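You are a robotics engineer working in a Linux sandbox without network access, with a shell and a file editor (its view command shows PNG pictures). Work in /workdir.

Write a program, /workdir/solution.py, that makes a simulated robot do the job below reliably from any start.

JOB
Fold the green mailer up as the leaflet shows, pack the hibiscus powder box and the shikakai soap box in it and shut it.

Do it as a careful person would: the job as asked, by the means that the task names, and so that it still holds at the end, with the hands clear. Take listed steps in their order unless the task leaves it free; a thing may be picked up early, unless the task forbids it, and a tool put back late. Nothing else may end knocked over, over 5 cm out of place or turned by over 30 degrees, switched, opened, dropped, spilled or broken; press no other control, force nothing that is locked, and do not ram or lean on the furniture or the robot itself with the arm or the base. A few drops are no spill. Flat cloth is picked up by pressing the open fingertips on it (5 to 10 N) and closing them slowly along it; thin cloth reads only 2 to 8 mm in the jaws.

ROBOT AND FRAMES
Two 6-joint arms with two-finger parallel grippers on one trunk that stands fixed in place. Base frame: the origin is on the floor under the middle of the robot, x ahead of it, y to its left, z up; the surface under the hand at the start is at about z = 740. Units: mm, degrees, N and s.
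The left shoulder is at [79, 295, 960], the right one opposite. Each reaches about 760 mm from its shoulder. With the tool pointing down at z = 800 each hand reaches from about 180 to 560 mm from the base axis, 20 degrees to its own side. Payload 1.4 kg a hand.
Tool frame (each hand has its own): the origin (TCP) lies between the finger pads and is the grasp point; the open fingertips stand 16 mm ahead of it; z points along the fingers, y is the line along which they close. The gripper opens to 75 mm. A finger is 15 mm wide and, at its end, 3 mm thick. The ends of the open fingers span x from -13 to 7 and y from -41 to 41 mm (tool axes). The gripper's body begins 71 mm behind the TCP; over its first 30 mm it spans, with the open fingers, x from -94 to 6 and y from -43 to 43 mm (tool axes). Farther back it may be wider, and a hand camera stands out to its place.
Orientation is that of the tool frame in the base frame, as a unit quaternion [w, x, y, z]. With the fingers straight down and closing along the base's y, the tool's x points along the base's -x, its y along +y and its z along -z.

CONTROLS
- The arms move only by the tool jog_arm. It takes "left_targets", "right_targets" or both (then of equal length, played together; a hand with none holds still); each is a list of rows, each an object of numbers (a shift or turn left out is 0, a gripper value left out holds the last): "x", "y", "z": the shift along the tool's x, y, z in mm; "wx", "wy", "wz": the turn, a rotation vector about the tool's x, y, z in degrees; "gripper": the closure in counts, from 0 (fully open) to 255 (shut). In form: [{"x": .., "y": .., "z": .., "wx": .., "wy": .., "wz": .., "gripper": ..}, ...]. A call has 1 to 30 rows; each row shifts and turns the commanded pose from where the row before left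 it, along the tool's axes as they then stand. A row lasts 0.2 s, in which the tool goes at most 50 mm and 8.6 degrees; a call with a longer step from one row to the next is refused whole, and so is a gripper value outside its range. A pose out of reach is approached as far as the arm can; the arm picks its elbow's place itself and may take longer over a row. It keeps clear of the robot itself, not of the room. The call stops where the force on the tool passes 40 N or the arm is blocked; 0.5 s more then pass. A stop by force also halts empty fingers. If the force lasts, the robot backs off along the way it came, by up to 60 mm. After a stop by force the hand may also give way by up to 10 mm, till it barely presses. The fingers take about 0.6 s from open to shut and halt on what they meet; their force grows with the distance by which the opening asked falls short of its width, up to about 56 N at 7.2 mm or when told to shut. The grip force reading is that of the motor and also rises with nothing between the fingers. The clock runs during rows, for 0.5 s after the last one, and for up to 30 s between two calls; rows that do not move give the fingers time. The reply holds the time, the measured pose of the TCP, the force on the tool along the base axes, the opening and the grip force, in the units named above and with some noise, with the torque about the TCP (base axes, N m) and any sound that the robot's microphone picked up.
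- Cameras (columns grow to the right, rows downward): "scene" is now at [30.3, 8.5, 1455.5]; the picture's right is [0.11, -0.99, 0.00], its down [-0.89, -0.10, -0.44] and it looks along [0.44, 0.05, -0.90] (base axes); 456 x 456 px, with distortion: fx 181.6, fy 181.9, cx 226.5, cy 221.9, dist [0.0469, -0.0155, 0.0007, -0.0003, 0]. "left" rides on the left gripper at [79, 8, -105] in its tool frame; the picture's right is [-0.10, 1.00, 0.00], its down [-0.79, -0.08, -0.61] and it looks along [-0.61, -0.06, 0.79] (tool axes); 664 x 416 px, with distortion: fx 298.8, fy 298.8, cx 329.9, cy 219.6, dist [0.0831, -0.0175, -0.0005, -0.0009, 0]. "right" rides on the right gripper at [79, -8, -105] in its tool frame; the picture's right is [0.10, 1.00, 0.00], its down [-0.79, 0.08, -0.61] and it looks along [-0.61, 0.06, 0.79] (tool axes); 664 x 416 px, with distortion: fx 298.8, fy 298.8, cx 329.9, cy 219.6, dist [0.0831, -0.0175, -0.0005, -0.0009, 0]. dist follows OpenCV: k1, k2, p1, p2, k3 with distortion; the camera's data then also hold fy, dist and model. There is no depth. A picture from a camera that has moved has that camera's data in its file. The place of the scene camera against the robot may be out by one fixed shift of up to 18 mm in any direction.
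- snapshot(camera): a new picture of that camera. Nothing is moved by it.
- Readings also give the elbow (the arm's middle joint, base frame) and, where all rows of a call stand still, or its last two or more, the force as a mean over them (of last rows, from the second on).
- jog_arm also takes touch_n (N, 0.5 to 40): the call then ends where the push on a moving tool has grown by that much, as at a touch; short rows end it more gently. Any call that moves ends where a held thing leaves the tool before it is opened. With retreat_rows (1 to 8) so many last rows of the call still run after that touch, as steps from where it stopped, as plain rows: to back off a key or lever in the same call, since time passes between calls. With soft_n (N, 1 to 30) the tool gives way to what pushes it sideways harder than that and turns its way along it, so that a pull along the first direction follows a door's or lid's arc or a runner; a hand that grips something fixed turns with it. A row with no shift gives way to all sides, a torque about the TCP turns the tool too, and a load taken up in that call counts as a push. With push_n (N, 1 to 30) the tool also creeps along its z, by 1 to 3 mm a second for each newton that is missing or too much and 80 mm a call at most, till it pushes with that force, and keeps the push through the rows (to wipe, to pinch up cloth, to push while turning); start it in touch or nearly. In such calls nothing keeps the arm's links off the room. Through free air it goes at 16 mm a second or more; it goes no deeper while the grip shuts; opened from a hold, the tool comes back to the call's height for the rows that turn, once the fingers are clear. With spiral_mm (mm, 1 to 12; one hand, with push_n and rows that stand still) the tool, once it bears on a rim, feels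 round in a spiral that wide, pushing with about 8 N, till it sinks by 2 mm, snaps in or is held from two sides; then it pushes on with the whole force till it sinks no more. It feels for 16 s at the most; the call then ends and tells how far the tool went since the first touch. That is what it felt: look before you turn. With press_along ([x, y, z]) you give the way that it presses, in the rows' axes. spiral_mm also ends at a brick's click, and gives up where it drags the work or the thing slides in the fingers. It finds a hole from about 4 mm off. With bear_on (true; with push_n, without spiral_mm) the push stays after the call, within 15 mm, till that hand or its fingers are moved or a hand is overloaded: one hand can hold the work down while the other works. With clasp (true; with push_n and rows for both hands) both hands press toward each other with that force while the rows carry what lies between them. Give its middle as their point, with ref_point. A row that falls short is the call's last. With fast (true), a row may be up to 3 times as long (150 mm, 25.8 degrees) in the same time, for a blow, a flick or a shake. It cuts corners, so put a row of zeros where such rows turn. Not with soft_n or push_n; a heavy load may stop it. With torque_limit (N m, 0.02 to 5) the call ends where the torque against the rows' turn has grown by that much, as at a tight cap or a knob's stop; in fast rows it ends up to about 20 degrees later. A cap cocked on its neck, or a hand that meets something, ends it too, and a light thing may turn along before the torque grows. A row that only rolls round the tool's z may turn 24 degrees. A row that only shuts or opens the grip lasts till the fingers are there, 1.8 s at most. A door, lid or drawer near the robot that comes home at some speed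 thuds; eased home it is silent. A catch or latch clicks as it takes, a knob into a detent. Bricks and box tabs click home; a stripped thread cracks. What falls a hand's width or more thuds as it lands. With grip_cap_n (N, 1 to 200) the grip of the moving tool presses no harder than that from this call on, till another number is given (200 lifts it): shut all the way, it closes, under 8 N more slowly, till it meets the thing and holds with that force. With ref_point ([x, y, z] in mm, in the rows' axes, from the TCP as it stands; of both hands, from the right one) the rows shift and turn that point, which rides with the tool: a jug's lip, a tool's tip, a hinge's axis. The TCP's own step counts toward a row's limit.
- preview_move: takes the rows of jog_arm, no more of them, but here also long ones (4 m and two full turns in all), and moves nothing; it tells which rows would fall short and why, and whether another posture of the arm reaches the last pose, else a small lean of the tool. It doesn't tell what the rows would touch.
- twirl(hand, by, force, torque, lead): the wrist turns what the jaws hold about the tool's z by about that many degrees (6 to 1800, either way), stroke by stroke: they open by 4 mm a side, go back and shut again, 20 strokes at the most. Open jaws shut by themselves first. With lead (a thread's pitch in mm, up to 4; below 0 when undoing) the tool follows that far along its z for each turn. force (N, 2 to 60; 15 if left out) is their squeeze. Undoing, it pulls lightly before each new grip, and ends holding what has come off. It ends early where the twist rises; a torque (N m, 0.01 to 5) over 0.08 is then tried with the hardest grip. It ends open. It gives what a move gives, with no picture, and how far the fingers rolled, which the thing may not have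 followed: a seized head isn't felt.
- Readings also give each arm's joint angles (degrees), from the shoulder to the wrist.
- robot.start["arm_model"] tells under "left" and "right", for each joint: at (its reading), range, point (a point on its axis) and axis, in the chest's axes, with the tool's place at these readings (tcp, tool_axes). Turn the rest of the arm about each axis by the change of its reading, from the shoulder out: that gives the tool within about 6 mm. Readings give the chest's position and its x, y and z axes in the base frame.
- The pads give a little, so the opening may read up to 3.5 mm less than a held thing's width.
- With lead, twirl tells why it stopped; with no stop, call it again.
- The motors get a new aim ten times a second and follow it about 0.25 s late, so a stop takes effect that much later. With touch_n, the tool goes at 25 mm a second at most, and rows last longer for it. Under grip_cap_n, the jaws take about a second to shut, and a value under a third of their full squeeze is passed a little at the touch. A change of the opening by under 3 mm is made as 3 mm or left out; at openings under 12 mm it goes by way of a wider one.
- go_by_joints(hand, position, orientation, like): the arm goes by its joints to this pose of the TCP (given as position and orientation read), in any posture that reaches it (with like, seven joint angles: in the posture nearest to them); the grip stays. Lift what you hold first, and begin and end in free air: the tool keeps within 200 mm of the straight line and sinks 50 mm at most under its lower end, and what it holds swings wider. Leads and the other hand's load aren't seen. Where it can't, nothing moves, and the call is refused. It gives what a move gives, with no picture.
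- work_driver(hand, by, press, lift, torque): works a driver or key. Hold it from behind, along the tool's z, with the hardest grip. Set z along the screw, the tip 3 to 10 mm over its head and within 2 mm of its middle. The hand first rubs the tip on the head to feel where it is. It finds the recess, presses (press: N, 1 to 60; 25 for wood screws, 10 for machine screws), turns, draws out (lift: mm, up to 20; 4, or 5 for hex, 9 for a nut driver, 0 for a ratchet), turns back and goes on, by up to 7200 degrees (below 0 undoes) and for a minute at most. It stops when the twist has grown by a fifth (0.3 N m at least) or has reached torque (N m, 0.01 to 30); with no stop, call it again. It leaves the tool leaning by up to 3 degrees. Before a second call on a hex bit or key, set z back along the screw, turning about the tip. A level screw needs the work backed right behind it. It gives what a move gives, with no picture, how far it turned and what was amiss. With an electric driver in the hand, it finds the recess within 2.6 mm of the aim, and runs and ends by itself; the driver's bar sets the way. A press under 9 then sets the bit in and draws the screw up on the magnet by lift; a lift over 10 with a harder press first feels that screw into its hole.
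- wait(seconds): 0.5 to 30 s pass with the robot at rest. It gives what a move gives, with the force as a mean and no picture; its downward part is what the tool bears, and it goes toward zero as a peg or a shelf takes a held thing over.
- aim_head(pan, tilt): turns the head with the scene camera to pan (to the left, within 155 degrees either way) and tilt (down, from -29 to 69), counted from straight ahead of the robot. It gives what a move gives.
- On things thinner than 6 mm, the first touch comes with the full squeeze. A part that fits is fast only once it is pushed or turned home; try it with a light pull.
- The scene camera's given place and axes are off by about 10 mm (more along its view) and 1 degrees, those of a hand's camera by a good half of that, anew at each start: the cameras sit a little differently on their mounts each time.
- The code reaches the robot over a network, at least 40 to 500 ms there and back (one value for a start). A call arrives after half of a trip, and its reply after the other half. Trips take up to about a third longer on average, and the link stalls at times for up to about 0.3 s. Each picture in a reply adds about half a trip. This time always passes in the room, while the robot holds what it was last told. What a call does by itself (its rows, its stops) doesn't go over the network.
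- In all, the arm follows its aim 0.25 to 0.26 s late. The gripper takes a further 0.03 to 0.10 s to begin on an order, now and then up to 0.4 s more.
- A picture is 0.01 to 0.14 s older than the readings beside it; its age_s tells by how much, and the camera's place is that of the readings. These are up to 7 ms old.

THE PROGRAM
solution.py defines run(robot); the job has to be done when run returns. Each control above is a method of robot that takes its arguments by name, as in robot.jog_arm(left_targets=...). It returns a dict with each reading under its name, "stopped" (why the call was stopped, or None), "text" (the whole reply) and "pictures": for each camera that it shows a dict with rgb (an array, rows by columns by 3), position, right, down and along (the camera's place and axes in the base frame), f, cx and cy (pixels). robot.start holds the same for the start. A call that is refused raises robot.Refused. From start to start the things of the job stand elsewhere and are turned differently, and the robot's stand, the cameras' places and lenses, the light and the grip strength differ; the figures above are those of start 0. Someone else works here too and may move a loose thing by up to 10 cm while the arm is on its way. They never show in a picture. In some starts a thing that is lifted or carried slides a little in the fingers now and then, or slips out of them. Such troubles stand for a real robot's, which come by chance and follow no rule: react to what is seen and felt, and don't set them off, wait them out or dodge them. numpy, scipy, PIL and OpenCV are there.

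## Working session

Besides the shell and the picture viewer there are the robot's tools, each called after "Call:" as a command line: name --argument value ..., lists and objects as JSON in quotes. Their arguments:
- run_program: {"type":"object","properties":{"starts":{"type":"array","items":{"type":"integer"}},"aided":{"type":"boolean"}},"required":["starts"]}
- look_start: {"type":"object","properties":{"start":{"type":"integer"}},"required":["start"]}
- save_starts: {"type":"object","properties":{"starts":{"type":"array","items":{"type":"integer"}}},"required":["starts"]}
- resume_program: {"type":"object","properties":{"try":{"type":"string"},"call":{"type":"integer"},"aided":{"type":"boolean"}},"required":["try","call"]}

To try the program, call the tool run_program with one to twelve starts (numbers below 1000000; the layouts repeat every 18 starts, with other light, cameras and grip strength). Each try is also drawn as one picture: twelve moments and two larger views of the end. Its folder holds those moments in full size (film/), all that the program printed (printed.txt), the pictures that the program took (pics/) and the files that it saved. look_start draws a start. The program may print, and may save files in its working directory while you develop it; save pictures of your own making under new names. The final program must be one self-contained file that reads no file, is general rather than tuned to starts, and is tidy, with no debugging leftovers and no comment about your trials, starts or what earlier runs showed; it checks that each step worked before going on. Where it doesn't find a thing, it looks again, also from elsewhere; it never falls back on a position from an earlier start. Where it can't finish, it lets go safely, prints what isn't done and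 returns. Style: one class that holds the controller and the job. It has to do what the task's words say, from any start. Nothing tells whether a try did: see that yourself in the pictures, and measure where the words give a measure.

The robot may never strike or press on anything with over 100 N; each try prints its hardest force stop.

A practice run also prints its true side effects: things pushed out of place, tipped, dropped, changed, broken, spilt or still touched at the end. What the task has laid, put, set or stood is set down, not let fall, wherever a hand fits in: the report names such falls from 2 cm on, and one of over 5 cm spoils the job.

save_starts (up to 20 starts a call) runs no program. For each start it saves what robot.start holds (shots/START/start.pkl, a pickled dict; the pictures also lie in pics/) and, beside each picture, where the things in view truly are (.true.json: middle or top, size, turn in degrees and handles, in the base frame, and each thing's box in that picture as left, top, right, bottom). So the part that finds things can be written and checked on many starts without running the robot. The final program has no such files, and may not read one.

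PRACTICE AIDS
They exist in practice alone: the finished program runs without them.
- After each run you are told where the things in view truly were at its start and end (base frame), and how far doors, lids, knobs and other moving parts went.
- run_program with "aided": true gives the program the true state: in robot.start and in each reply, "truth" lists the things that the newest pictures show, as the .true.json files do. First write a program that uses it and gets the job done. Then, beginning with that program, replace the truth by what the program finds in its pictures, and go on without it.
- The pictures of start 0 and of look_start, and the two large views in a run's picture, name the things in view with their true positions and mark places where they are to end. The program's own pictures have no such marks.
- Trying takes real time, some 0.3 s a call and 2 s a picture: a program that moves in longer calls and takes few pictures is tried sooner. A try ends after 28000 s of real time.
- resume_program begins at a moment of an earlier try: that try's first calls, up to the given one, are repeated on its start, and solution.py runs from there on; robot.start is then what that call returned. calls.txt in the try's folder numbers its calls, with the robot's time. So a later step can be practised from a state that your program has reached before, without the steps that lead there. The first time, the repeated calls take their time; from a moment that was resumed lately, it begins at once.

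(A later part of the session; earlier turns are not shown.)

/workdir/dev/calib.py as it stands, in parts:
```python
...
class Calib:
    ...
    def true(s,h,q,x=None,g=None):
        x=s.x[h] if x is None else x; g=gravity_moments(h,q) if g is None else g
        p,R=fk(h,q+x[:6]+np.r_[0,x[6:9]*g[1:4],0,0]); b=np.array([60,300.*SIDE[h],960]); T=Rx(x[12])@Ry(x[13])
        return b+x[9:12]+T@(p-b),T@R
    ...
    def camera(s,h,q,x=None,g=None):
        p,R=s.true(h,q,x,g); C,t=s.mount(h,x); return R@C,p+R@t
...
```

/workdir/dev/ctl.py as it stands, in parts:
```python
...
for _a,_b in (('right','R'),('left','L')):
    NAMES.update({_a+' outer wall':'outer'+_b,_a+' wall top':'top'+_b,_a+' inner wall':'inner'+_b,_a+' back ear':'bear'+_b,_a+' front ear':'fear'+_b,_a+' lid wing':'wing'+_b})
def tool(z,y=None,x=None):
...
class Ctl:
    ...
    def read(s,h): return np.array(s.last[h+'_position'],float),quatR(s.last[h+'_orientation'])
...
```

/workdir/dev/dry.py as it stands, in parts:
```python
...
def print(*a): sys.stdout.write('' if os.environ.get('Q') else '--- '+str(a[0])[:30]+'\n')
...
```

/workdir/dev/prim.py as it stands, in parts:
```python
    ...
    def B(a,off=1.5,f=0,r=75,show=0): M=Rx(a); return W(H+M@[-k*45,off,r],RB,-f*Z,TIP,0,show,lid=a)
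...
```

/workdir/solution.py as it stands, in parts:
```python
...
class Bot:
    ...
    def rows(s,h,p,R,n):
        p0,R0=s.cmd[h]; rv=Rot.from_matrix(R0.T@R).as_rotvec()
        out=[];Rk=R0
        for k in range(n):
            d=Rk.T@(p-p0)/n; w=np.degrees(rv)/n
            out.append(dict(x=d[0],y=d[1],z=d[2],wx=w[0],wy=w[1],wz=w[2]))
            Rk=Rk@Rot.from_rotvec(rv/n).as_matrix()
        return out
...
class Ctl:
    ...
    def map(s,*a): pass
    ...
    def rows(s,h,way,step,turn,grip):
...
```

```bash
cd /workdir/dev; cat geom.py dry.py
```

```text
"""offline helper: hand shapes, clearances, drawings (mailer frame)"""
for _f in ('lib0','kin','model','vis0','calib','ctl'): exec(open(f'/workdir/dev/{_f}.py').read())
from scipy.spatial import ConvexHull
def box(x,y,z): return np.array([[a,b,c] for a in x for b in y for c in z],float)
def hand_parts(op):
    P={}
    sec=[(16,-6,3),(-13,-29,7),(-42,-56,18),(-59,-82,26),(-65,-88,26)]
    for sg in (1,-1):
        for i,(a,b) in enumerate(zip(sec,sec[1:])):
            P[f'f{sg:+d}_{i}']=np.array([[x,sg*(op/2+y),z] for z,x0,t in (a,b) for x in (x0,6) for y in (0,t)],float)
    P['body']=box((-94,6),(-43,43),(-101,-65))
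    P['motor']=np.array([[-44+32*np.cos(a),32*np.sin(a),z] for a in np.arange(8)*np.pi/4 for z in (-101,-192)])
    P['cam']=box((66,100),(-25,25),(-130,-96)); P['strut']=box((-12,70),(-12,12),(-126,-110)); P['conn']=box((-98,-70),(-15,15),(-122,-80))
    return P
def sample(V,step=6):
    H=ConvexHull(V); E={tuple(sorted((t[i],t[(i+1)%3]))) for t in H.simplices for i in range(3)}
    return np.concatenate([np.linspace(V[a],V[b],int(np.linalg.norm(V[a]-V[b])/step)+2) for a,b in E]),H.equations
_C={}
def placed(tip,R,op):
    if op not in _C: _C[op]={n:(V,*sample(V)) for n,V in hand_parts(op).items()}
    p=np.asarray(tip,float)-R@TIP; out={}
    for n,(V,S,E) in _C[op].items():
        N=E[:,:3]@R.T; out[n]=(V@R.T+p,S@R.T+p,np.c_[N,E[:,3]-N@p])
    return out
def dist(S,E): return (S@E[:,:3].T+E[:,3]).max(1).min()
def clear_hands(A,B):
    return min((min(dist(a[1],b[2]),dist(b[1],a[2])),n,m) for n,a in A.items() for m,b in B.items())
_G={}
for _n,_v in PANELS.items():
    _p=np.array(_v[3],'f4'); _g=[(x,y,0) for x in np.arange(_p[:,0].min(),_p[:,0].max(),5) for y in np.arange(_p[:,1].min(),_p[:,1].max(),5) if cv2.pointPolygonTest(_p,(float(x),float(y)),False)>0]
    _e=np.concatenate([np.linspace([*a,0],[*b,0],int(np.linalg.norm(a-b)/2)+2) for a,b in zip(_p,np.roll(_p,-1,0))]); _G[_n]=np.r_[_g,_e]
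def clear_mailer(A,ang,lim=12):
    F=frames(ang); out={}
    for n,G in _G.items():
        S=G@F[n][0].T+F[n][1]; d,k=min((dist(S,a[2]),k) for k,a in A.items())
        if d-1.35<lim: out[n]=(round(d-1.35),k)
    z,k=min((a[0][:,2].min(),k) for k,a in A.items())
    if z<lim: out['table']=(round(z),k)
    return out
def draw(scenes,file='/workdir/pics/a.png',sc=.8):
    rows=[]
    for ang,hands in scenes:
        F=frames(ang); ims=[]
        for V,o in ((np.array([X,-Y]),(250,260)),(np.array([X,-Z]),(250,330)),(np.array([Y,-Z]),(230,330))):
            im=np.full((int(430*sc),int(500*sc),3),255,'u1'); f=lambda P:np.round((P@V.T+o)*sc*4).astype('i4')
            for n,v in PANELS.items(): cv2.polylines(im,[f(np.array([[*p,0] for p in v[3]])@F[n][0].T+F[n][1])],True,(0,130,0),1,cv2.LINE_AA,2)
            for A,c in zip(hands,((200,0,0),(0,0,200))):
                for a in A.values(): cv2.polylines(im,[cv2.convexHull(f(a[0]))],True,c,1,cv2.LINE_AA,2)
            ims.append(im)
        rows.append(np.hstack(ims))
    Image.fromarray(np.vstack(rows)).save(file)
def marg(h,tip,R,blank):
    M=Rz(blank[2]); return ik(h,np.array([*blank[:2],TABLE])+M@(np.asarray(tip,float)-R@TIP),M@R)
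def padpose(pad,R,op,side):
    """fingertip centre when the finger on the given side (a direction) has its pad tip at pad"""
    return np.asarray(pad,float)-R[:,1]*np.sign(R[:,1]@side)*op/2
def centre(w):
    o=w[2]; return w[0]+w[1]@(TIP-o['pt'])
def hand(w,op=None):
    op=round((255-w[2]['g'])*75/255) if op is None else op
    return placed(centre(w),w[1],op)
def plate(h,w,blank):
    M=Rz(blank[2]); q,m=marg(h,centre(w),w[1],blank); p,R,pts,ax=fk(h,q,True)
    P=np.concatenate([np.linspace(a,b,6) for a,b in ((pts[2],pts[3]),(pts[3],pts[4]),(pts[4],pts[4]+R[:,2]*80))]+[[p+R@[82,0,-112]]])
    d=np.hypot(np.maximum(P[:,0]-148,0),np.maximum(abs(P[:,2]-883)-10,0)).min()-38
    return q,m,d
def capsules(h,p,R):
    q=ik(h,p,R)[0]; _,_,pts,ax=fk(h,q,True)
    return np.concatenate([np.linspace(a,b,n) for a,b,n in ((pts[2],pts[3],10),(pts[3],pts[4],4),(pts[4],pts[4]+R[:,2]*60,3))])
def report(h,ws,angs,blank,other=None,lim=10):
    for w,ang in zip(ws,angs):
        A=hand(w); q,m,d=plate(h,w,blank)
        print(np.round(w[0]).astype(int),'m %.0f pl %.0f'%(m,d),np.round(q).astype(int),clear_mailer(A,ang,lim),('| hands %.0f %s %s'%clear_hands(A,hand(other)),clear_mailer(hand(other),ang,lim)) if other else '')
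from scipy.spatial import cKDTree
def cloud(op,step=9):
    out=[]
    for n,V in hand_parts(op).items():
        H=ConvexHull(V)
        for t in H.simplices:
            a,b,c=V[t]; k=int(max(np.linalg.norm(a-b),np.linalg.norm(a-c),np.linalg.norm(b-c))/(step/3 if n[-1]=='0' else step))+1
            out+=[a+(b-a)*i/k+(c-a)*j/k for i in range(k+1) for j in range(k+1-i)]
    out=np.array(out); sc=np.where(out[:,2:]>-13,step/3,step); return out[np.unique(np.round(np.c_[out/sc,sc]),axis=0,return_index=True)[1]]-TIP
def search_hold(h,ways,blank,xs,ys,op=0,top=6,ts=(0,15,25,35,45)):
    C={}; P=[]; Mq=[]
    for w,o,ang in ways:
        if o not in C: C[o]=cloud(o)
        P.append(C[o]@w[1].T+centre(w)); F=frames(ang); Mq+=[G@F[n][0].T+F[n][1] for n,G in _G.items() if n!='base']
    Mq=np.unique(np.round(np.concatenate(Mq)/2)*2,axis=0); Mq=Mq[Mq[:,2]>5]
    T=cKDTree(np.concatenate(P)); TM=cKDTree(Mq); c=cloud(op,14); res=[]
    for t in ts:
        for az in (range(0,360,30) if t else [0]):
            for roll in (range(0,360,45) if op==0 else (90,270)):
                ca,sa=cs(az); R=rot([sa,-ca,0],t)@Rz(az+roll)@DOWN; cr=c@R.T
                for x in xs:
                    for y in ys:
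                        p=np.array([x,y,2.7]); q,m,pl=plate(h,W(p,R),blank)
                        if m<6 or pl<20: continue
                        d=T.query(cr+p,distance_upper_bound=45)[0].min()
                        if d<8: continue
                        e=TM.query(cr+p,distance_upper_bound=30)[0].min(); res.append((min(d-4,2*e,2*m,40)+.02*min(d,45)+.02*min(e,30)-t*.01,x,y,t,az,roll,d,e,m))
    for r in sorted(res)[::-1][:top]: sys.stdout.write('   hold score %.0f at (%d,%d) t%d az%d roll%d hands %.0f mailer %.0f m %.0f\n'%r)
def ikv(h,P,Rt):
    """vectorised joint margin and plate clearance"""
    s=SIDE[h]; R6=Rt@DOWN; Wp=P-R6@[-44,0,-166.3]; Wr=Wp-[60,300.*s,960]; a=np.arctan2(Wr[:,1],Wr[:,0]); c,n=np.cos(a)[:,None],np.sin(a)[:,None]
    M0=c*R6[:,0]+n*R6[:,1]; M1=-n*R6[:,0]+c*R6[:,1]; pitch=np.arctan2(M0[:,2],R6[:,2,2]); side=-np.arcsin(np.clip(M1[:,2],-1,1)); roll=np.arctan2(M1[:,0],M1[:,1])
    u=np.hypot(Wr[:,0],Wr[:,1])-20+74*np.sin(pitch); v=Wr[:,2]+74*np.cos(pitch); d=np.hypot(u,v); L=np.hypot(245,60); b=np.arccos(np.clip((d*d-264**2-L*L)/(2*264*L),-1,1))
    q2=np.arctan2(u,v)-np.arctan2(L*np.sin(b),264+L*np.cos(b)); q3=b+np.arctan2(60,245); q=np.degrees(np.c_[-s*a,q2,q3,pitch+np.pi-q2-q3,np.pi/2+s*side,s*roll])
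    m=np.minimum(np.minimum(q-QLIM[:,0],QLIM[:,1]-q).min(1),(264+L-d)/2)
    wr=np.c_[60+(u+20)*c[:,0],0*u,960+v]; Q=np.stack([wr,Wp,Wp+Rt[:,:,2]*80,P+Rt@[82,0,-112]],1)
    return m,np.hypot(np.maximum(Q[...,0]-148,0),np.maximum(abs(Q[...,2]-883)-10,0)).min(1)-38
def feas_map(ways,yaws):
    xs=np.arange(300,541,30); ys=np.arange(150,-251,-50); rows=['']*len(xs)
    for yaw in yaws:
        M=Rz(yaw); B=np.array([[x,y,TABLE] for x in xs for y in ys]); m=np.full(len(B),99.); pl=m.copy()
        for h,w in ways:
            a,b=ikv(h,B+M@(centre(w)-w[1]@TIP),np.broadcast_to(M@w[1],(len(B),3,3))); m=np.minimum(m,a); pl=np.minimum(pl,b)
        ch=np.where(m<3,'.',np.where(pl<12,'p',np.minimum(m//3,9).astype(int).astype(str))).reshape(len(xs),-1)
        rows=[r+' '+''.join(c) for r,c in zip(rows,ch)]
    sys.stdout.write('yaw '+''.join(f'{y:<10d}' for y in yaws)+' (columns y 150..-250)\n'+''.join(f'{x}{r}\n' for x,r in list(zip(xs,rows))[::-1]))

_ARM={'m5':np.array([[x,31*np.cos(a),31*np.sin(a)] for a in np.arange(10)*np.pi/5 for x in (35,92)]+[[x,y,42] for x in (35,92) for y in (-22,22)]),
 'm4':np.array([[37*np.cos(a),y,74+37*np.sin(a)] for a in np.arange(10)*np.pi/5 for y in (-40,40)])}
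_ARM={n:(V,*sample(V,10)) for n,V in _ARM.items()}
_FORE=box((-10,215),(-32,32),(25,92)); _FORE=(_FORE,*sample(_FORE,15))
def arm_parts(h,tip,R,blank):
    M=Rz(blank[2]); c=np.array([*blank[:2],TABLE]); q,m=marg(h,tip,R,blank); _,_,pts,ax=fk(h,q,True); sg=SIDE[h]
    R3=Rz(-sg*q[0])@Ry(q[1]+q[2]-90); R4=R3@Ry(q[3]-90); out={}
    for n,(V,S,E),Q,p in [(n,v,R4,pts[4]) for n,v in _ARM.items()]+[('fore',_FORE,R3,pts[2])]:
        Q=M.T@Q; p=M.T@(p-c); N=E[:,:3]@Q.T; out[n]=(V@Q.T+p,S@Q.T+p,np.c_[N,E[:,3]-N@p])
    return out
def whole(h,w,op,blank): return {**hand(w,op),**arm_parts(h,centre(w),w[1],blank)}
"""dry run of an experiment: python3 dry.py eN [x y yaw]"""
import sys
exec(open('/workdir/dev/geom.py').read()); exec(open('/workdir/dev/prim.py').read()); exec(open(f'/workdir/dev/{sys.argv[1]}.py').read())
class Mock:
    start=None
def _init(s,robot,state=None):
    s.C=Calib(); s.log=[]; s.calls=0; s.mech=[]; s.bias={h:np.zeros(3) for h in SIDE}; s.dry=True
    S=pickle.load(open(f'/workdir/runs/{state[0]}/state_{state[1]}.pkl','rb')); s.C.x=S['x']; s.cmd=S['cmd']; s.goal=S['goal']; s.blank=S['blank']; s.ang=S['ang']
    if len(sys.argv)>4: s.blank=np.array(sys.argv[2:5],float)
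    s.op={h:0 for h in SIDE}; s.true_blank=(0,)*5; s.pend=[]; s.trace=[]; s.all=[]; s.flying=False; s.pose={}; s.shots=[]; Mock.s=s
    s.last={'time':0,**{h+k:v for h in SIDE for k,v in (('_opening',50),('_gripper_force',9),('_wrist_force',np.zeros(3)))}}
def _hand(s,h):
    M,c=s.M(); p,R=s.C.true(h,ik(h,*s.cmd[h])[0]); return whole(h,W(M.T@(p+R@TIP-c),M.T@R),s.op[h],s.blank)
_rows=Ctl.rows
def rows(s,h,way,*a):
    s.pend+=[(h,w) for w in way]; return _rows(s,h,way,*a)
def play(s,paths,**kw):
    for h,v in paths.items():
        if len(v)>6 and (not s.pend or s.flying) and not os.environ.get('Q'):
            oh='left' if h=='right' else 'right'; other=whole(oh,s.pose[oh],s.op[oh],s.blank) if s.pose.get(oh) else _hand(s,oh)
            for i,r in list(enumerate(v))[1::2]:
                s.cmd[h]=r[:2]; A=_hand(s,h); D={k:v for k,v in clear_mailer(A,s.ang,6).items()}; c=clear_hands(A,other)[0]
                if D or c<15: sys.stdout.write(f'  FLY {h} {i}/{len(v)} {D} hands {c:.0f}\n')
        s.flying=False
        s.cmd[h]=v[-1][:2]; g=[r[2] for r in v if r[2] is not None]
        if not s.pend and len(v)>6: s.pose[h]=None
        if not s.pend and g: s.op[h]=round((255-g[-1])*75/255)
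    for h,w in s.pend:
        o=w[2]; s.ang.update(o.get('ang',{}))
        if 'g' in o: s.op[h]=round((255-o['g'])*75/255)
        A=whole(h,w,s.op[h],s.blank); q,m,d=plate(h,w,s.blank); oh='left' if h=='right' else 'right'; other=_hand(s,oh); c=clear_hands(A,other)[0]
        if s.pose.get(oh): other=whole(oh,s.pose[oh],s.op[oh],s.blank); c=min(c,clear_hands(A,other)[0])
        arms=np.linalg.norm(capsules(h,*s.world(centre(w),w[1]))[:,None]-capsules(oh,*s.cmd[oh]),axis=2).min()
        s.pose[h]=w; s.trace.append((w,s.op[h],dict(s.ang))); s.all.append((h,w))
        if o.get('show'): s.shots.append((dict(s.ang),[A,other]))
        f=lambda D:' '.join(f'{k}:{v[0]}({v[1]})' for k,v in D.items() if v[0]<(8 if v[1][:2] not in ('f+','f-') else (-10 if k=='table' else -3) if v[1][-1]=='0' else 0))
        line=f"{h[0]} {np.round(w[0]).astype(int)} m{m:.0f}"+(f' PLATE{d:.0f}' if d<15 else '')+(f' HANDS{c:.0f}' if c<18 else '')+' '+f(clear_mailer(A,s.ang)); o2=f(clear_mailer(other,s.ang))
        if os.environ.get('Q'): continue
        if m<8 or len(line.split('] ')[1].split())>1 or o2 or os.environ.get('V'): sys.stdout.write(line+(' || '+o2 if o2 else '')+(f' q{np.round(q).astype(int)}' if m<8 else '')+'\n')
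    s.pend=[]
    for h in paths: s.last[h+'_opening']=s.op[h]
    return True
_fly=Ctl.fly
def fly(s,h,tip,R,o={},grip=None):
    s.flying=True; s.pend.append((h,(tip,R,o))); return _fly(s,h,tip,R,o,grip)
Ctl.__init__=_init; Ctl.rows=rows; Ctl.play=play; Ctl.fly=fly; Ctl.LIMIT=-1e9
Ctl.read=lambda s,h:s.cmd[h]
for k in ('snap','sync','settle','save','call'): setattr(Ctl,k,lambda s,*a,**k:None)
Ctl.sync=lambda s:None
Ctl.guess=lambda s,**k:s.ang.update(k)
def place(s,goal,*a,**k):
    if len(sys.argv)<5: s.blank=np.array(goal,float)
Ctl.mark=lambda s:(setattr(s,'trace',[]),setattr(s,'all',[]))
Ctl.map=lambda s,*y:feas_map(s.all,y)
Ctl.search=lambda s,h,*a,**k:search_hold(h,s.trace,s.blank,*a,**k)
def print(*a): sys.stdout.write('' if os.environ.get('Q') else '--- '+str(a[0])[:30]+'\n')
run(None)
if Mock.s.shots: draw(Mock.s.shots)
```

```bash
cd /workdir; for r in 069 071 074 075; do d=$(ls -d runs/${r}_*); echo $d; ls -l --time-style=full-iso $d | awk '{print $7,$9}' | sed 's/\.[0-9]*//' | tr '\n' ' '; echo; tail -1 $d/calls.txt | cut -c1-150; done; tail -4 runs/074_start13/trace.txt; tail -5 runs/074_start13/printed.txt | cut -c1-400; head -8 runs/075_start13/trace.txt
python3 - <<'E'
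import pickle,numpy as np
for i in range(0,18,3):
    s=pickle.load(open(f'/workdir/shots/{i}/start.pkl','rb'))
    print(s['chest position'],s['left_position'],s['right_position'],s['head pan, tilt'],{c:(round(p['f']),p['rgb'].shape) for c,p in s['pictures'].items()})
print(s.keys(), s['pictures']['scene'].keys())
E
```

```text
runs/069_start13
  00:00:00 calls.txt 16:42:19 film 00:00:00 film.png 16:41:53 log.pkl 16:41:53 pics 16:41:53 printed.txt 16:38:35 solution.py 16:40:59 state_sideR.pkl 16:41:52 trace.txt 
343 858.0 s snapshot
runs/071_start13
  00:00:00 calls.txt 16:54:42 film 00:00:00 film.png 16:54:22 log.pkl 16:54:22 pics 16:54:22 printed.txt 16:51:12 solution.py 16:54:22 state_tray.pkl 16:54:22 trace.txt 
400 977.7 s snapshot
runs/074_start13
  00:00:00 calls.txt 17:23:57 film 00:00:00 film.png 17:23:12 log.pkl 17:23:12 pics 17:23:29 printed.txt 17:19:59 solution.py 17:23:12 state_tuck1.pkl 17:22:53 state_wingL.pkl 17:21:42 state_wingR.pkl 17:23:29 trace.txt 
540 1295.8 s jog_arm
runs/075_start13
  00:00:00 calls.txt 17:28:41 film 00:00:00 film.png 17:28:14 log.pkl 17:28:14 pics 17:28:14 printed.txt 17:24:33 solution.py 17:28:06 trace.txt 
559 1421.6 s snapshot
537 l* g-20,60,138 e-2,-3,12 F0,1,2 op6.1/14 r g42,-57,35 e-1,-2,-3 F1,1,17 op2.3/54 mv-0,-0,0,-0,0 back=90 lid=-1 tuck=172
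538 l g-20,60,138 e-3,-4,14 F-1,0,-1 op5.7/12 mv-2,1,1,-0,0 lid=0
539 l g-20,60,138 e2,5,26 F-1,-1,0 op4.6/0 mv386,-123,189,-91,54 innerR=100 topR=80 front=84 back=91 lid=56 tuck=112
540 l* g-20,60,138 e1,3,23 F0,-1,0 op0.0/42 mv386,-123,189,-91,53 
                     ~~~~~~^^^^^^^^^^^^^^^^^^^^^^
  File "solution.py", line 312, in rows
    if m<s.LIMIT: raise RuntimeError(f'margin {h} {w[0]} {m} {q}')
                  ^^^^^^^^^^^^^^^^^^^^^^^^^^^^^^^^^^^^^^^^^^^^^^^^
RuntimeError: margin left [-20.  113.8 111.4] -70.4569198327365 [ 17.4  86.2  13.6  87.   40.2 -71.8]
529 l* g-20,55,256 e1,-2,3 F0,0,0 op40.9/0 r g42,-57,35 e-1,-2,-3 F0,2,15 op2.3/54 mv-0,-0,1,-0,0 fearR=90 innerR=102 innerL=97 topR=77 outerR=90 topL=83 outerL=90 fearL=90 front=90 bearR=90 bearL=90 wingL=94 back=89 lid=-1 tuck=44 wingR=92
530 l* g-20,54,227 e1,-1,-5 F2,8,1 op40.9/0 r g42,-57,35 e-1,-2,-3 F1,1,13 op2.3/54 mv-0,-0,1,-0,0 
531 l* g-20,54,227 e-1,0,1 F-2,-7,-4 op40.9/0 r g42,-57,35 e-1,-2,-3 F0,1,15 op2.3/54 mv-0,-0,1,-0,0 
532 l* g-20,45,180 e-3,-12,-1 F1,5,4 op54.0/0 r g42,-57,35 e-1,-2,-3 F0,0,12 op2.3/54 mv-0,-0,0,-0,0 back=91 lid=9 tuck=74
533 l* g-20,44,154 e-3,-12,6 F-1,-0,4 op39.3/0 r g42,-57,35 e-1,-2,-3 F1,1,16 op2.3/54 mv-0,-0,0,-0,0 lid=8 tuck=111
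534 l* g-20,50,143 e-1,-9,11 F-0,-0,5 op24.8/1 r g42,-57,35 e-1,-2,-3 F0,0,15 op2.3/53 mv-0,-0,0,-0,0 lid=3 tuck=136
535 l* g-20,60,138 e0,-5,15 F-1,-2,2 op4.8/54 r g42,-57,35 e-1,-2,-3 F1,0,15 op2.3/54 mv-0,-0,0,-0,0 back=90 lid=0 tuck=172
536 l g-20,60,138 e1,-5,15 F-2,-2,3 op4.8/54 r* g42,-57,115 e-0,-1,-5 F-0,-1,-1 op30.2/0 mv-0,-0,1,-0,0 
[-0.1, 0.1, 959.8] [368.8, 202.4, 950.8] [320.8, -90.7, 971.4] [6.3, 63.9] {'scene': (182, (456, 456, 3)), 'right': (299, (416, 664, 3)), 'left': (299, (416, 664, 3))}
[0.1, -0.0, 960.1] [283.6, 432.5, 977.0] [296.5, -154.9, 978.8] [-18.8, 65.6] {'scene': (181, (456, 456, 3)), 'right': (299, (416, 664, 3)), 'left': (299, (416, 664, 3))}
[0.0, -0.1, 960.0] [309.5, 125.2, 992.9] [299.7, -147.7, 1020.7] [6.8, 49.0] {'scene': (192, (456, 456, 3)), 'right': (299, (416, 664, 3)), 'left': (299, (416, 664, 3))}
[0.0, 0.0, 959.9] [304.7, 139.9, 986.8] [300.5, -148.4, 1018.9] [3.0, 60.1] {'scene': (219, (456, 456, 3)), 'right': (299, (416, 664, 3)), 'left': (299, (416, 664, 3))}
[-0.0, -0.1, 960.1] [318.2, 106.1, 952.7] [293.4, -160.2, 977.6] [-14.9, 61.9] {'scene': (183, (456, 456, 3)), 'right': (299, (416, 664, 3)), 'left': (299, (416, 664, 3))}
[-0.0, 0.1, 959.9] [217.7, 498.7, 1022.9] [339.3, -201.0, 977.9] [-16.2, 63.8] {'scene': (224, (456, 456, 3)), 'right': (299, (416, 664, 3)), 'left': (299, (416, 664, 3))}
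dict_keys(['stopped', 'text', 'time', 'left_position', 'left_orientation', 'left_wrist_force', 'left_torque', 'left_opening', 'left_gripper_force', 'left_joint angles', 'left_elbow', 'right_position', 'right_orientation', 'right_wrist_force', 'right_torque', 'right_opening', 'right_gripper_force', 'right_joint angles', 'right_elbow', 'chest position', 'chest axes', 'head pan, tilt', 'pictures', 'arm_model']) dict_keys(['position', 'right', 'down', 'along', 'f', 'cx', 'cy', 'fy', 'dist', 'model', 'age_s', 'rgb'])
```

```bash
mkdir -p /workdir/src; cd /workdir/src; cat > a_geometry.py <<'E'
"""Fold the green mailer as its leaflet shows, pack the two boxes in it and shut it.

Units are mm, degrees, N and s. The mailer's frame has its origin on the table under the middle
of the base panel, y toward the lid and z up. A pose of the mailer is (x, y, yaw) in the base frame.
"""
from collections import namedtuple

import cv2
import numpy as np
from scipy.ndimage import distance_transform_edt, map_coordinates
from scipy.optimize import least_squares
from scipy.sparse.csgraph import dijkstra
from scipy.spatial.transform import Rotation

X, Y, Z = np.eye(3)
TABLE = 740.0


# ---------------------------------------------------------------------------------- geometry

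def unit(v):
    v = np.asarray(v, float)
    return v / (np.linalg.norm(v, axis=-1, keepdims=True) + 1e-12)


def norm(v):
    return np.sqrt(np.sum(np.square(v), -1))


def cos_sin(degrees):
    return np.cos(np.radians(degrees)), np.sin(np.radians(degrees))


def wrap(degrees):
    return (degrees + 180) % 360 - 180


def spin(axis, degrees):
    """Rotation about an axis; an array of angles gives an array of matrices."""
    x, y, z = axis
    k = np.array([[0, -z, y], [z, 0, -x], [-y, x, 0]]) / np.sqrt(x * x + y * y + z * z)
    c, s = cos_sin(np.asarray(degrees, float)[..., None, None])
    return np.eye(3) + s * k + (1 - c) * (k @ k)


def turned(rotation, v):
    """Rotations applied to vectors, both with any leading dimensions."""
    return (rotation @ np.asarray(v, float)[..., None])[..., 0]


def from_vector(degrees):
    return Rotation.from_rotvec(np.radians(degrees)).as_matrix()


def to_vector(rotation):
    return np.degrees(Rotation.from_matrix(rotation).as_rotvec())


def nearest_rotation(matrix):
    u, _, v = np.linalg.svd(matrix)
    return u @ v


def pointing(z, x):
    """Tool orientation with the fingers along z and the tool's x as near to x as can be."""
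    z = unit(z)
    x = unit(x - z * (x @ z))
    return np.array([x, np.cross(z, x), z]).T


def on_table(pose):
    """Rotation and origin of a frame that lies on the table at (x, y, yaw)."""
    pose = np.asarray(pose, float)
    return spin(Z, pose[..., 2]), pose * [1, 1, 0] + TABLE * Z


def cuboid_gap(points, cuboids):
    """Distance of each point from the nearest of some cuboids (rotation, centre, half sizes)."""
    gap = np.full(points.shape[:-1], 1e3)
    for rotation, centre, half in cuboids:
        gap = np.minimum(gap, norm(np.maximum(abs((points - centre) @ rotation) - half, 0)))
    return gap


# ------------------------------------------------------------------------------------- arms

SIDE = {'left': 1, 'right': -1}
OTHER = {'left': 'right', 'right': 'left'}
ARM_BASE = {hand: np.array([60, 300.0 * side, 960]) for hand, side in SIDE.items()}
LIMITS = np.array([[-148, 173], [-88, 118], [2, 175], [-88, 88], [2, 178], [-118, 118]], float)
STIFFNESS = np.array([80, 80, 80, 10, 10, 10.0])          # of the joints, N m per radian
UPPER_ARM, FOREARM, WRIST_DROP = 264.0, np.array([245, 0, 60.0]), 74.0
FLANGE_TO_TCP = np.array([-44, 0, -166.3])
DOWN = np.diag([-1.0, 1, -1])
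TIP = np.array([0, 0, 16.0])                              # between the fingertips, tool frame
FULL_OPENING = 75.0
TRUNK_PLATE = (np.eye(3), np.array([0, 0, 883.0]), np.array([148, 420, 10.0]))

# The arm as balls (x, y, z, radius): on the forearm, on the wrist, on the gripper, on a finger.
FOREARM_BALLS = np.array([(0, 0, 0, 52)] + [(x, 0, 58, 40) for x in (0, 48, 96, 144, 192)], float)
WRIST_BALLS = np.array([(0, -14, 74, 42), (0, 14, 74, 42), (48, 0, 5, 35), (72, 0, 5, 35)], float)
BODY_BALLS = np.array([(x, y, -83, 22) for x in (-76, -44, -12) for y in (-24, 24)]
                      + [(-44, 0, z, 34) for z in (-112, -140, -168)]
                      + [(83, -10, -113, 22), (83, 10, -113, 22), (15, 0, -118, 14),
                         (42, 0, -118, 14), (-84, 0, -101, 21)], float)
FINGER_BALLS = np.array([(0, 2, 11, 5), (0, 3, 1, 6), (-11, 3, 1, 6), (-2, 4, -12, 8),
                         (-20, 4, -12, 8), (-4, 6, -27, 10), (-32, 6, -27, 10), (-7, 9, -44, 13),
                         (-28, 9, -44, 13), (-48, 9, -44, 13), (-9, 13, -58, 14),
                         (-38, 13, -58, 14), (-68, 13, -58, 14)], float)
RADII = np.concatenate([FOREARM_BALLS, WRIST_BALLS, BODY_BALLS, FINGER_BALLS, FINGER_BALLS])[:, 3]
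ARM_BALLS = len(FOREARM_BALLS) + len(WRIST_BALLS)

Chain = namedtuple('Chain', 'tcp tool pivots axes forearm wrist')


def forward(hand, q):
    """The arm at joint angles q (any leading dimensions)."""
    side, q = SIDE[hand], np.asarray(q, float)
    yawed = spin(Z, -side * q[..., 0])
    upper = yawed @ spin(Y, q[..., 1])
    forearm = upper @ spin(Y, q[..., 2] - 90)
    wrist = forearm @ spin(Y, q[..., 3] - 90)
    rolled = wrist @ spin(X, side * (q[..., 4] - 90))
    flange = rolled @ spin(Z, side * q[..., 5])
    shoulder = ARM_BASE[hand] + 20 * yawed[..., 0]
    elbow = shoulder + UPPER_ARM * upper[..., 2]
    knuckle = elbow + forearm @ FOREARM
    centre = knuckle - WRIST_DROP * wrist[..., 2]
    pivots = np.stack([ARM_BASE[hand] + 0 * elbow, shoulder, elbow, knuckle, centre, centre], -2)
    axes = np.stack([-side * yawed[..., 2]] + [yawed[..., 1]] * 3
                    + [side * wrist[..., 0], side * rolled[..., 2]], -2)
    return Chain(centre + flange @ FLANGE_TO_TCP, flange @ DOWN, pivots, axes, forearm, wrist)


def inverse(hand, tcp, tool):
    """Joint angles for tool poses, and how far they stay from the joints' and the reach's limits."""
    side, flange = SIDE[hand], tool @ DOWN
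    centre = tcp - flange @ FLANGE_TO_TCP - ARM_BASE[hand]
    yaw = np.arctan2(centre[..., 1], centre[..., 0])
    m = spin(Z, -np.degrees(yaw)) @ flange
    pitch = np.arctan2(m[..., 0, 2], m[..., 2, 2])
    out = norm(centre[..., :2]) - 20 + WRIST_DROP * np.sin(pitch)
    up = centre[..., 2] + WRIST_DROP * np.cos(pitch)
    span, fore = np.hypot(out, up), norm(FOREARM)
    bend = np.arccos(np.clip((span**2 - UPPER_ARM**2 - fore**2) / (2 * UPPER_ARM * fore), -1, 1))
    lift = np.arctan2(out, up) - np.arctan2(fore * np.sin(bend), UPPER_ARM + fore * np.cos(bend))
    elbow = bend + np.arctan2(FOREARM[2], FOREARM[0])
    q = np.degrees(np.stack([-side * yaw, lift, elbow, pitch + np.pi - lift - elbow,
                             np.pi / 2 - side * np.arcsin(np.clip(m[..., 1, 2], -1, 1)),
                             side * np.arctan2(m[..., 1, 0], m[..., 1, 1])], -1))
    return q, np.minimum(joint_margin(q), (UPPER_ARM + fore - span) / 2)


def joint_margin(q):
    return np.minimum(q - LIMITS[:, 0], LIMITS[:, 1] - q).min(-1)


def arm_balls(chain, opening):
    """Centres of the balls that stand for the arm; their radii are RADII."""
    finger = FINGER_BALLS[:, :3] + Y * opening / 2
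    parts = ((FOREARM_BALLS, chain.forearm, chain.pivots[..., 2, :]),
             (WRIST_BALLS, chain.wrist, chain.pivots[..., 4, :]),
             (np.r_[BODY_BALLS[:, :3], finger, finger * [1, -1, 1]], chain.tool, chain.tcp))
    return np.concatenate([balls[:, :3] @ np.swapaxes(rotation, -1, -2) + origin[..., None, :]
                           for balls, rotation, origin in parts], -2)


def joint_torques(chain, point, force, torque=(0, 0, 0)):
    """Torques (N m) at the joints from a force at a point and a torque in N mm."""
    moments = np.cross(point[..., None, :] - chain.pivots, force) + torque
    return (chain.axes * moments).sum(-1) / 1000


def gravity_torques(hand, q):
    """Torques of the links' weights on the three joints that sag under them."""
    chain = forward(hand, q)
    p = np.moveaxis(chain.pivots, -2, 0)
    loads = (((p[1] + p[2]) / 2, 1.2, 1), ((p[2] + p[3]) / 2, 1.0, 2), ((p[3] + p[4]) / 2, 0.4, 3),
             (p[4], 0.4, 4), (chain.tcp + chain.tool @ [-36, 0, -90], 0.7, 5))
    return sum(joint_torques(chain, point, -9.81 * mass * Z) * (np.arange(6) <= joint)
               for point, mass, joint in loads)[..., 1:4]


# What is unknown of an arm: joint offsets (0:6), sag (6:9), shift (9:12) and tilt (12:14) of its
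# base, shift (14:17) and turn (17:20) of its camera.
ERROR_MEAN = np.r_[np.zeros(6), 0.03, 0.03, 0.25, np.zeros(11)]
ERROR_SPREAD = np.r_[0.5, 0.6, 0.6, 2.5, 2, 2.5, 0.06, 0.08, 0.3, 9, 6, 5, 0.3, 0.5, [4] * 3, [0.3] * 3]
CAMERA_PLACE = {hand: np.array([79.2, 7.85 * side, -104.7]) for hand, side in SIDE.items()}
CAMERA_AXES = {hand: nearest_rotation([[-0.0976 * side, -0.7865, -0.6099],
                                       [0.9952, -0.0771 * side, -0.0598 * side],
                                       [0, -0.6128, 0.7902]]) for hand, side in SIDE.items()}


def sag_of(errors, gravity):
    sag = np.zeros(gravity.shape[:-1] + (6,))
    sag[..., 1:4] = errors[6:9] * gravity
    return sag


def true_pose(hand, errors, q, gravity=None):
    """Where the tool really is when the joints read q."""
    gravity = gravity_torques(hand, q) if gravity is None else gravity
    chain = forward(hand, q + errors[:6] + sag_of(errors, gravity))
    tilt = spin(X, errors[12]) @ spin(Y, errors[13])
    return ARM_BASE[hand] + errors[9:12] + (chain.tcp - ARM_BASE[hand]) @ tilt.T, tilt @ chain.tool


def readings_for(hand, errors, tcp, tool):
    """What the joints must read for the tool to be really at a pose, and their margin."""
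    tilt = spin(X, errors[12]) @ spin(Y, errors[13])
    q, margin = inverse(hand, ARM_BASE[hand] + (tcp - ARM_BASE[hand] - errors[9:12]) @ tilt,
                        tilt.T @ tool)
    reach = np.where(margin < joint_margin(q), margin, np.inf)
    q = q - errors[:6]
    q = q - sag_of(errors, gravity_torques(hand, q))
    return q, np.minimum(reach, joint_margin(q))


def camera_mount(hand, errors):
    return from_vector(errors[17:20]) @ CAMERA_AXES[hand], CAMERA_PLACE[hand] + errors[14:17]


def camera_pose(hand, errors, q, gravity=None):
    tcp, tool = true_pose(hand, errors, q, gravity)
    axes, place = camera_mount(hand, errors)
    return tool @ axes, tcp + tool @ place


# ----------------------------------------------------------------------------------- mailer

CARD = 2.7
Panel = namedtuple('Panel', 'parent hinge axis outline')


def mailer_panels():
    """The panels of the flat blank, parents first. A positive angle folds a panel up and in."""
    def mirrored(outline):
        return [(-x, y) for x, y in outline[::-1]]

    def whole(half):
        return half + mirrored(half)

    ear = [(89.9, 60), (138.5, 60.5), (142.3, 64), (142.3, 102), (117, 115.8), (89.9, 117.8)]
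    panels = {
        'base': (None, (0, 0), (1, 0), whole([(93.3, -56.5), (93.3, 56.5)])),
        'front': ('base', (0, -56.5), (-1, 0), whole(
            [(4, -109.6), (8, -112.5), (10.5, -119.5), (89.9, -119.5), (89.9, -56.5)])),
        'back': ('base', (0, 56.5), (1, 0), whole([(89.9, 56.5), (89.9, 119.6)])),
        'lid': ('back', (0, 119.6), (1, 0), whole([(82, 119.6), (82, 229.3)])),
        'tuck': ('lid', (0, 229.3), (1, 0), whole(
            [(77.5, 229.3), (77.5, 265), (76, 273), (71.5, 279.2), (65.3, 283.5), (58, 285.3)]))}
    for side, sign in (('R', 1), ('L', -1)):
        for name, parent, x, outline in (
                ('outer', 'base', 93.3, [(93.3, -58), (156.2, -58), (156.2, 58), (93.3, 58)]),
                ('top', 'outer' + side, 156.2,
                 [(156.2, -53.5), (163.1, -53.5), (163.1, 53.5), (156.2, 53.5)]),
                ('inner', 'top' + side, 163.1,
                 [(163.1, -53.5), (225.3, -50.6), (225.3, 50.6), (163.1, 53.5)]),
                ('back ear', 'back', 89.9, ear),
                ('front ear', 'front', 89.9, [(x, -y) for x, y in ear[::-1]]),
                ('wing', 'lid', 82, [(82, 122), (90, 124), (101, 128.5), (112.5, 137), (125, 151),
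                                     (136, 168), (136, 204), (82, 222.7)])):
            panels[name + side] = (parent, (sign * x, 0), (0, -sign),
                                   outline if sign > 0 else mirrored(outline))
    return {name: Panel(parent, np.array([*hinge, 0.0]), np.array([*axis, 0.0]), np.array(outline))
            for name, (parent, hinge, axis, outline) in panels.items()}


PANELS = mailer_panels()
FOLDS = list(PANELS)[1:]


def panel_frames(angles):
    """Rotation and origin that take each panel from the flat blank into the mailer's frame."""
    frames = {'base': (np.eye(3), Z * CARD / 2)}
    for name in FOLDS:
        panel, angle = PANELS[name], angles.get(name, 0)
        rotation, origin = frames[panel.parent]
        if angle:
            fold = spin(panel.axis, angle)
            rotation, origin = rotation @ fold, rotation @ (panel.hinge - fold @ panel.hinge) + origin
        frames[name] = rotation, origin
    return frames


def placed_frames(pose, angles):
    """The same into the base frame."""
    yaw, centre = on_table(pose)
    return {name: (yaw @ rotation, yaw @ origin + centre)
            for name, (rotation, origin) in panel_frames(angles).items()}


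def panel_cuboids(frames):
    cuboids = []
    for name, (rotation, origin) in frames.items():
        low, high = PANELS[name].outline.min(0), PANELS[name].outline.max(0)
        cuboids.append((rotation, rotation[:, :2] @ (low + high) / 2 + origin,
                        np.r_[(high - low) / 2, CARD / 2]))
    return cuboids


def panel_corners(angles):
    """The corners of all panels in the mailer's frame."""
    return np.concatenate([PANELS[name].outline @ rotation[:, :2].T + origin
                           for name, (rotation, origin) in panel_frames(angles).items()])


def blank_labels():
    """A map of the flat blank, two cells a millimetre, with the number of the panel in each."""
    labels = np.full((1200, 1200), -1, np.int32)
    for number, panel in enumerate(PANELS.values()):
        cv2.fillPoly(labels, [np.int32(np.round((panel.outline + 300) * 16))], number, shift=3)
    return labels


def panel_at(points):
    cells = np.clip(np.round((points[..., :2] + 300) * 2), 0, 1199).astype(int)
    return LABELS[cells[..., 1], cells[..., 0]]


def edge_samples(spacing=5.0):
    """Points along all panels' edges: panel number, place, outward normal, whether it is cut."""
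    samples = []
    for number, panel in enumerate(PANELS.values()):
        for a, b in zip(panel.outline, np.roll(panel.outline, -1, 0)):
            count, along = int(norm(b - a) / spacing), unit(b - a)
            samples += [(number, *(a + (b - a) * (i + 0.5) / count), 0, along[1], -along[0], 0)
                        for i in range(count)]
    samples = np.array(samples)
    number, place, normal = samples[:, 0].astype(int), samples[:, 1:4], samples[:, 4:]
    return number, place, normal, panel_at(place + normal) < 0


LABELS = blank_labels()
EDGE_PANEL, EDGE_PLACE, EDGE_NORMAL, EDGE_CUT = edge_samples()
E
cd /workdir; python3 - <<'E'
import time
exec(open('/workdir/src/a_geometry.py').read())
g={}
for f in ('lib0','kin','model','vis0','calib'): exec(open(f'/workdir/dev/{f}.py').read(),g)
q=np.array([15,30,80,20,70,40.])
for h in SIDE:
    c=forward(h,q); p,R=g['fk'](h,q); print(abs(c.tcp-p).max(),abs(c.tool-R).max(),inverse(h,p,R),gravity_torques(h,q)-g['gravity_moments'](h,q)[1:4])
    x=ERROR_MEAN+ERROR_SPREAD*np.random.randn(20); C=g['Calib'](); C.x[h]=x
    a=true_pose(h,x,q); print(abs(a[0]-C.true(h,q)[0]).max(),readings_for(h,x,*a))
Q=np.random.rand(1000,6)*50; t=time.time(); B=arm_balls(forward('left',Q),30); print(B.shape,time.time()-t); t=time.time(); camera_pose('left',x,Q);print(time.time()-t)
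t=time.time(); [readings_for('left',x,p,R) for _ in range(100)]; print((time.time()-t)/100, len(EDGE_PANEL),EDGE_CUT.sum())
E
python3 - <<'E'
import pickle,glob
for f in sorted(glob.glob('/workdir/runs/*/log.pkl')):
    n=int(f.split('/')[3][:3])
    if n in (4,5,33,55,56,57,65,69,71,73,74,75):
        L=pickle.load(open(f,'rb')); print(f.split('/')[3],len(L),''.join(e['cam'][0] for e in L))
E
```

```text
0.0 1.1102230246251565e-16 (array([15., 30., 80., 20., 70., 40.]), np.float64(41.91242147295674)) [0. 0. 0.]
0.0 (array([15., 30., 80., 20., 70., 40.]), np.float64(42.16146055092159))
0.0 1.1102230246251565e-16 (array([15., 30., 80., 20., 70., 40.]), np.float64(41.91242147295674)) [0. 0. 0.]
0.0 (array([15., 30., 80., 20., 70., 40.]), np.float64(40.23706403210579))
(1000, 50, 3) 0.0026865005493164062
0.0034530162811279297
0.0004045224189758301 1096 405
004_start13 12 rrrrrrllllls
005_start13 33 llllllllllllllllrrrrrrrrrrrrrrrrs
005_start9 33 llllllllllllllllrrrrrrrrrrrrrrrrs
033_start13 4 srss
055_start13 6 ssssss
056_start13 2 ss
057_start13 2 ss
065_start13 9 srrssllss
069_start13 7 srllssl
071_start13 6 lslrrs
073_start13 13 llssrrsslllls
074_start13 8 srrsslll
075_start13 3 lss
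```

```bash
cd /workdir; cat src/a_geometry.py > solution.py; cat >> solution.py <<'E'
import pickle,time
def run(robot):
    last=robot.start; rows={}
    for h in SIDE:
        w,x,y,z=last[h+'_orientation']; p=np.array(last[h+'_position']); R=Rotation.from_quat([x,y,z,w]).as_matrix()
        q0=inverse(h,p,R)[0]; q1,m=inverse(h,np.array([225,295*SIDE[h],1010.]),DOWN); print(q1,m)
        c=forward(h,np.linspace(q0,q1,13)); rows[h+'_targets']=[dict(zip(('x','y','z','wx','wy','wz'),map(float,np.r_[c.tool[i].T@(c.tcp[i+1]-c.tcp[i]),to_vector(c.tool[i].T@c.tool[i+1])]))) for i in range(12)]
    r=robot.jog_arm(**rows); print(r['stopped'],time.time())
    r=robot.aim_head(pan=0,tilt=60); log=[r]
    for c in ('scene','left','right'): log.append(robot.snapshot(camera=c))
    pickle.dump(log,open('log.pkl','wb')); robot.wait(seconds=30); print(time.time())
E
```

```text
(no output)
```

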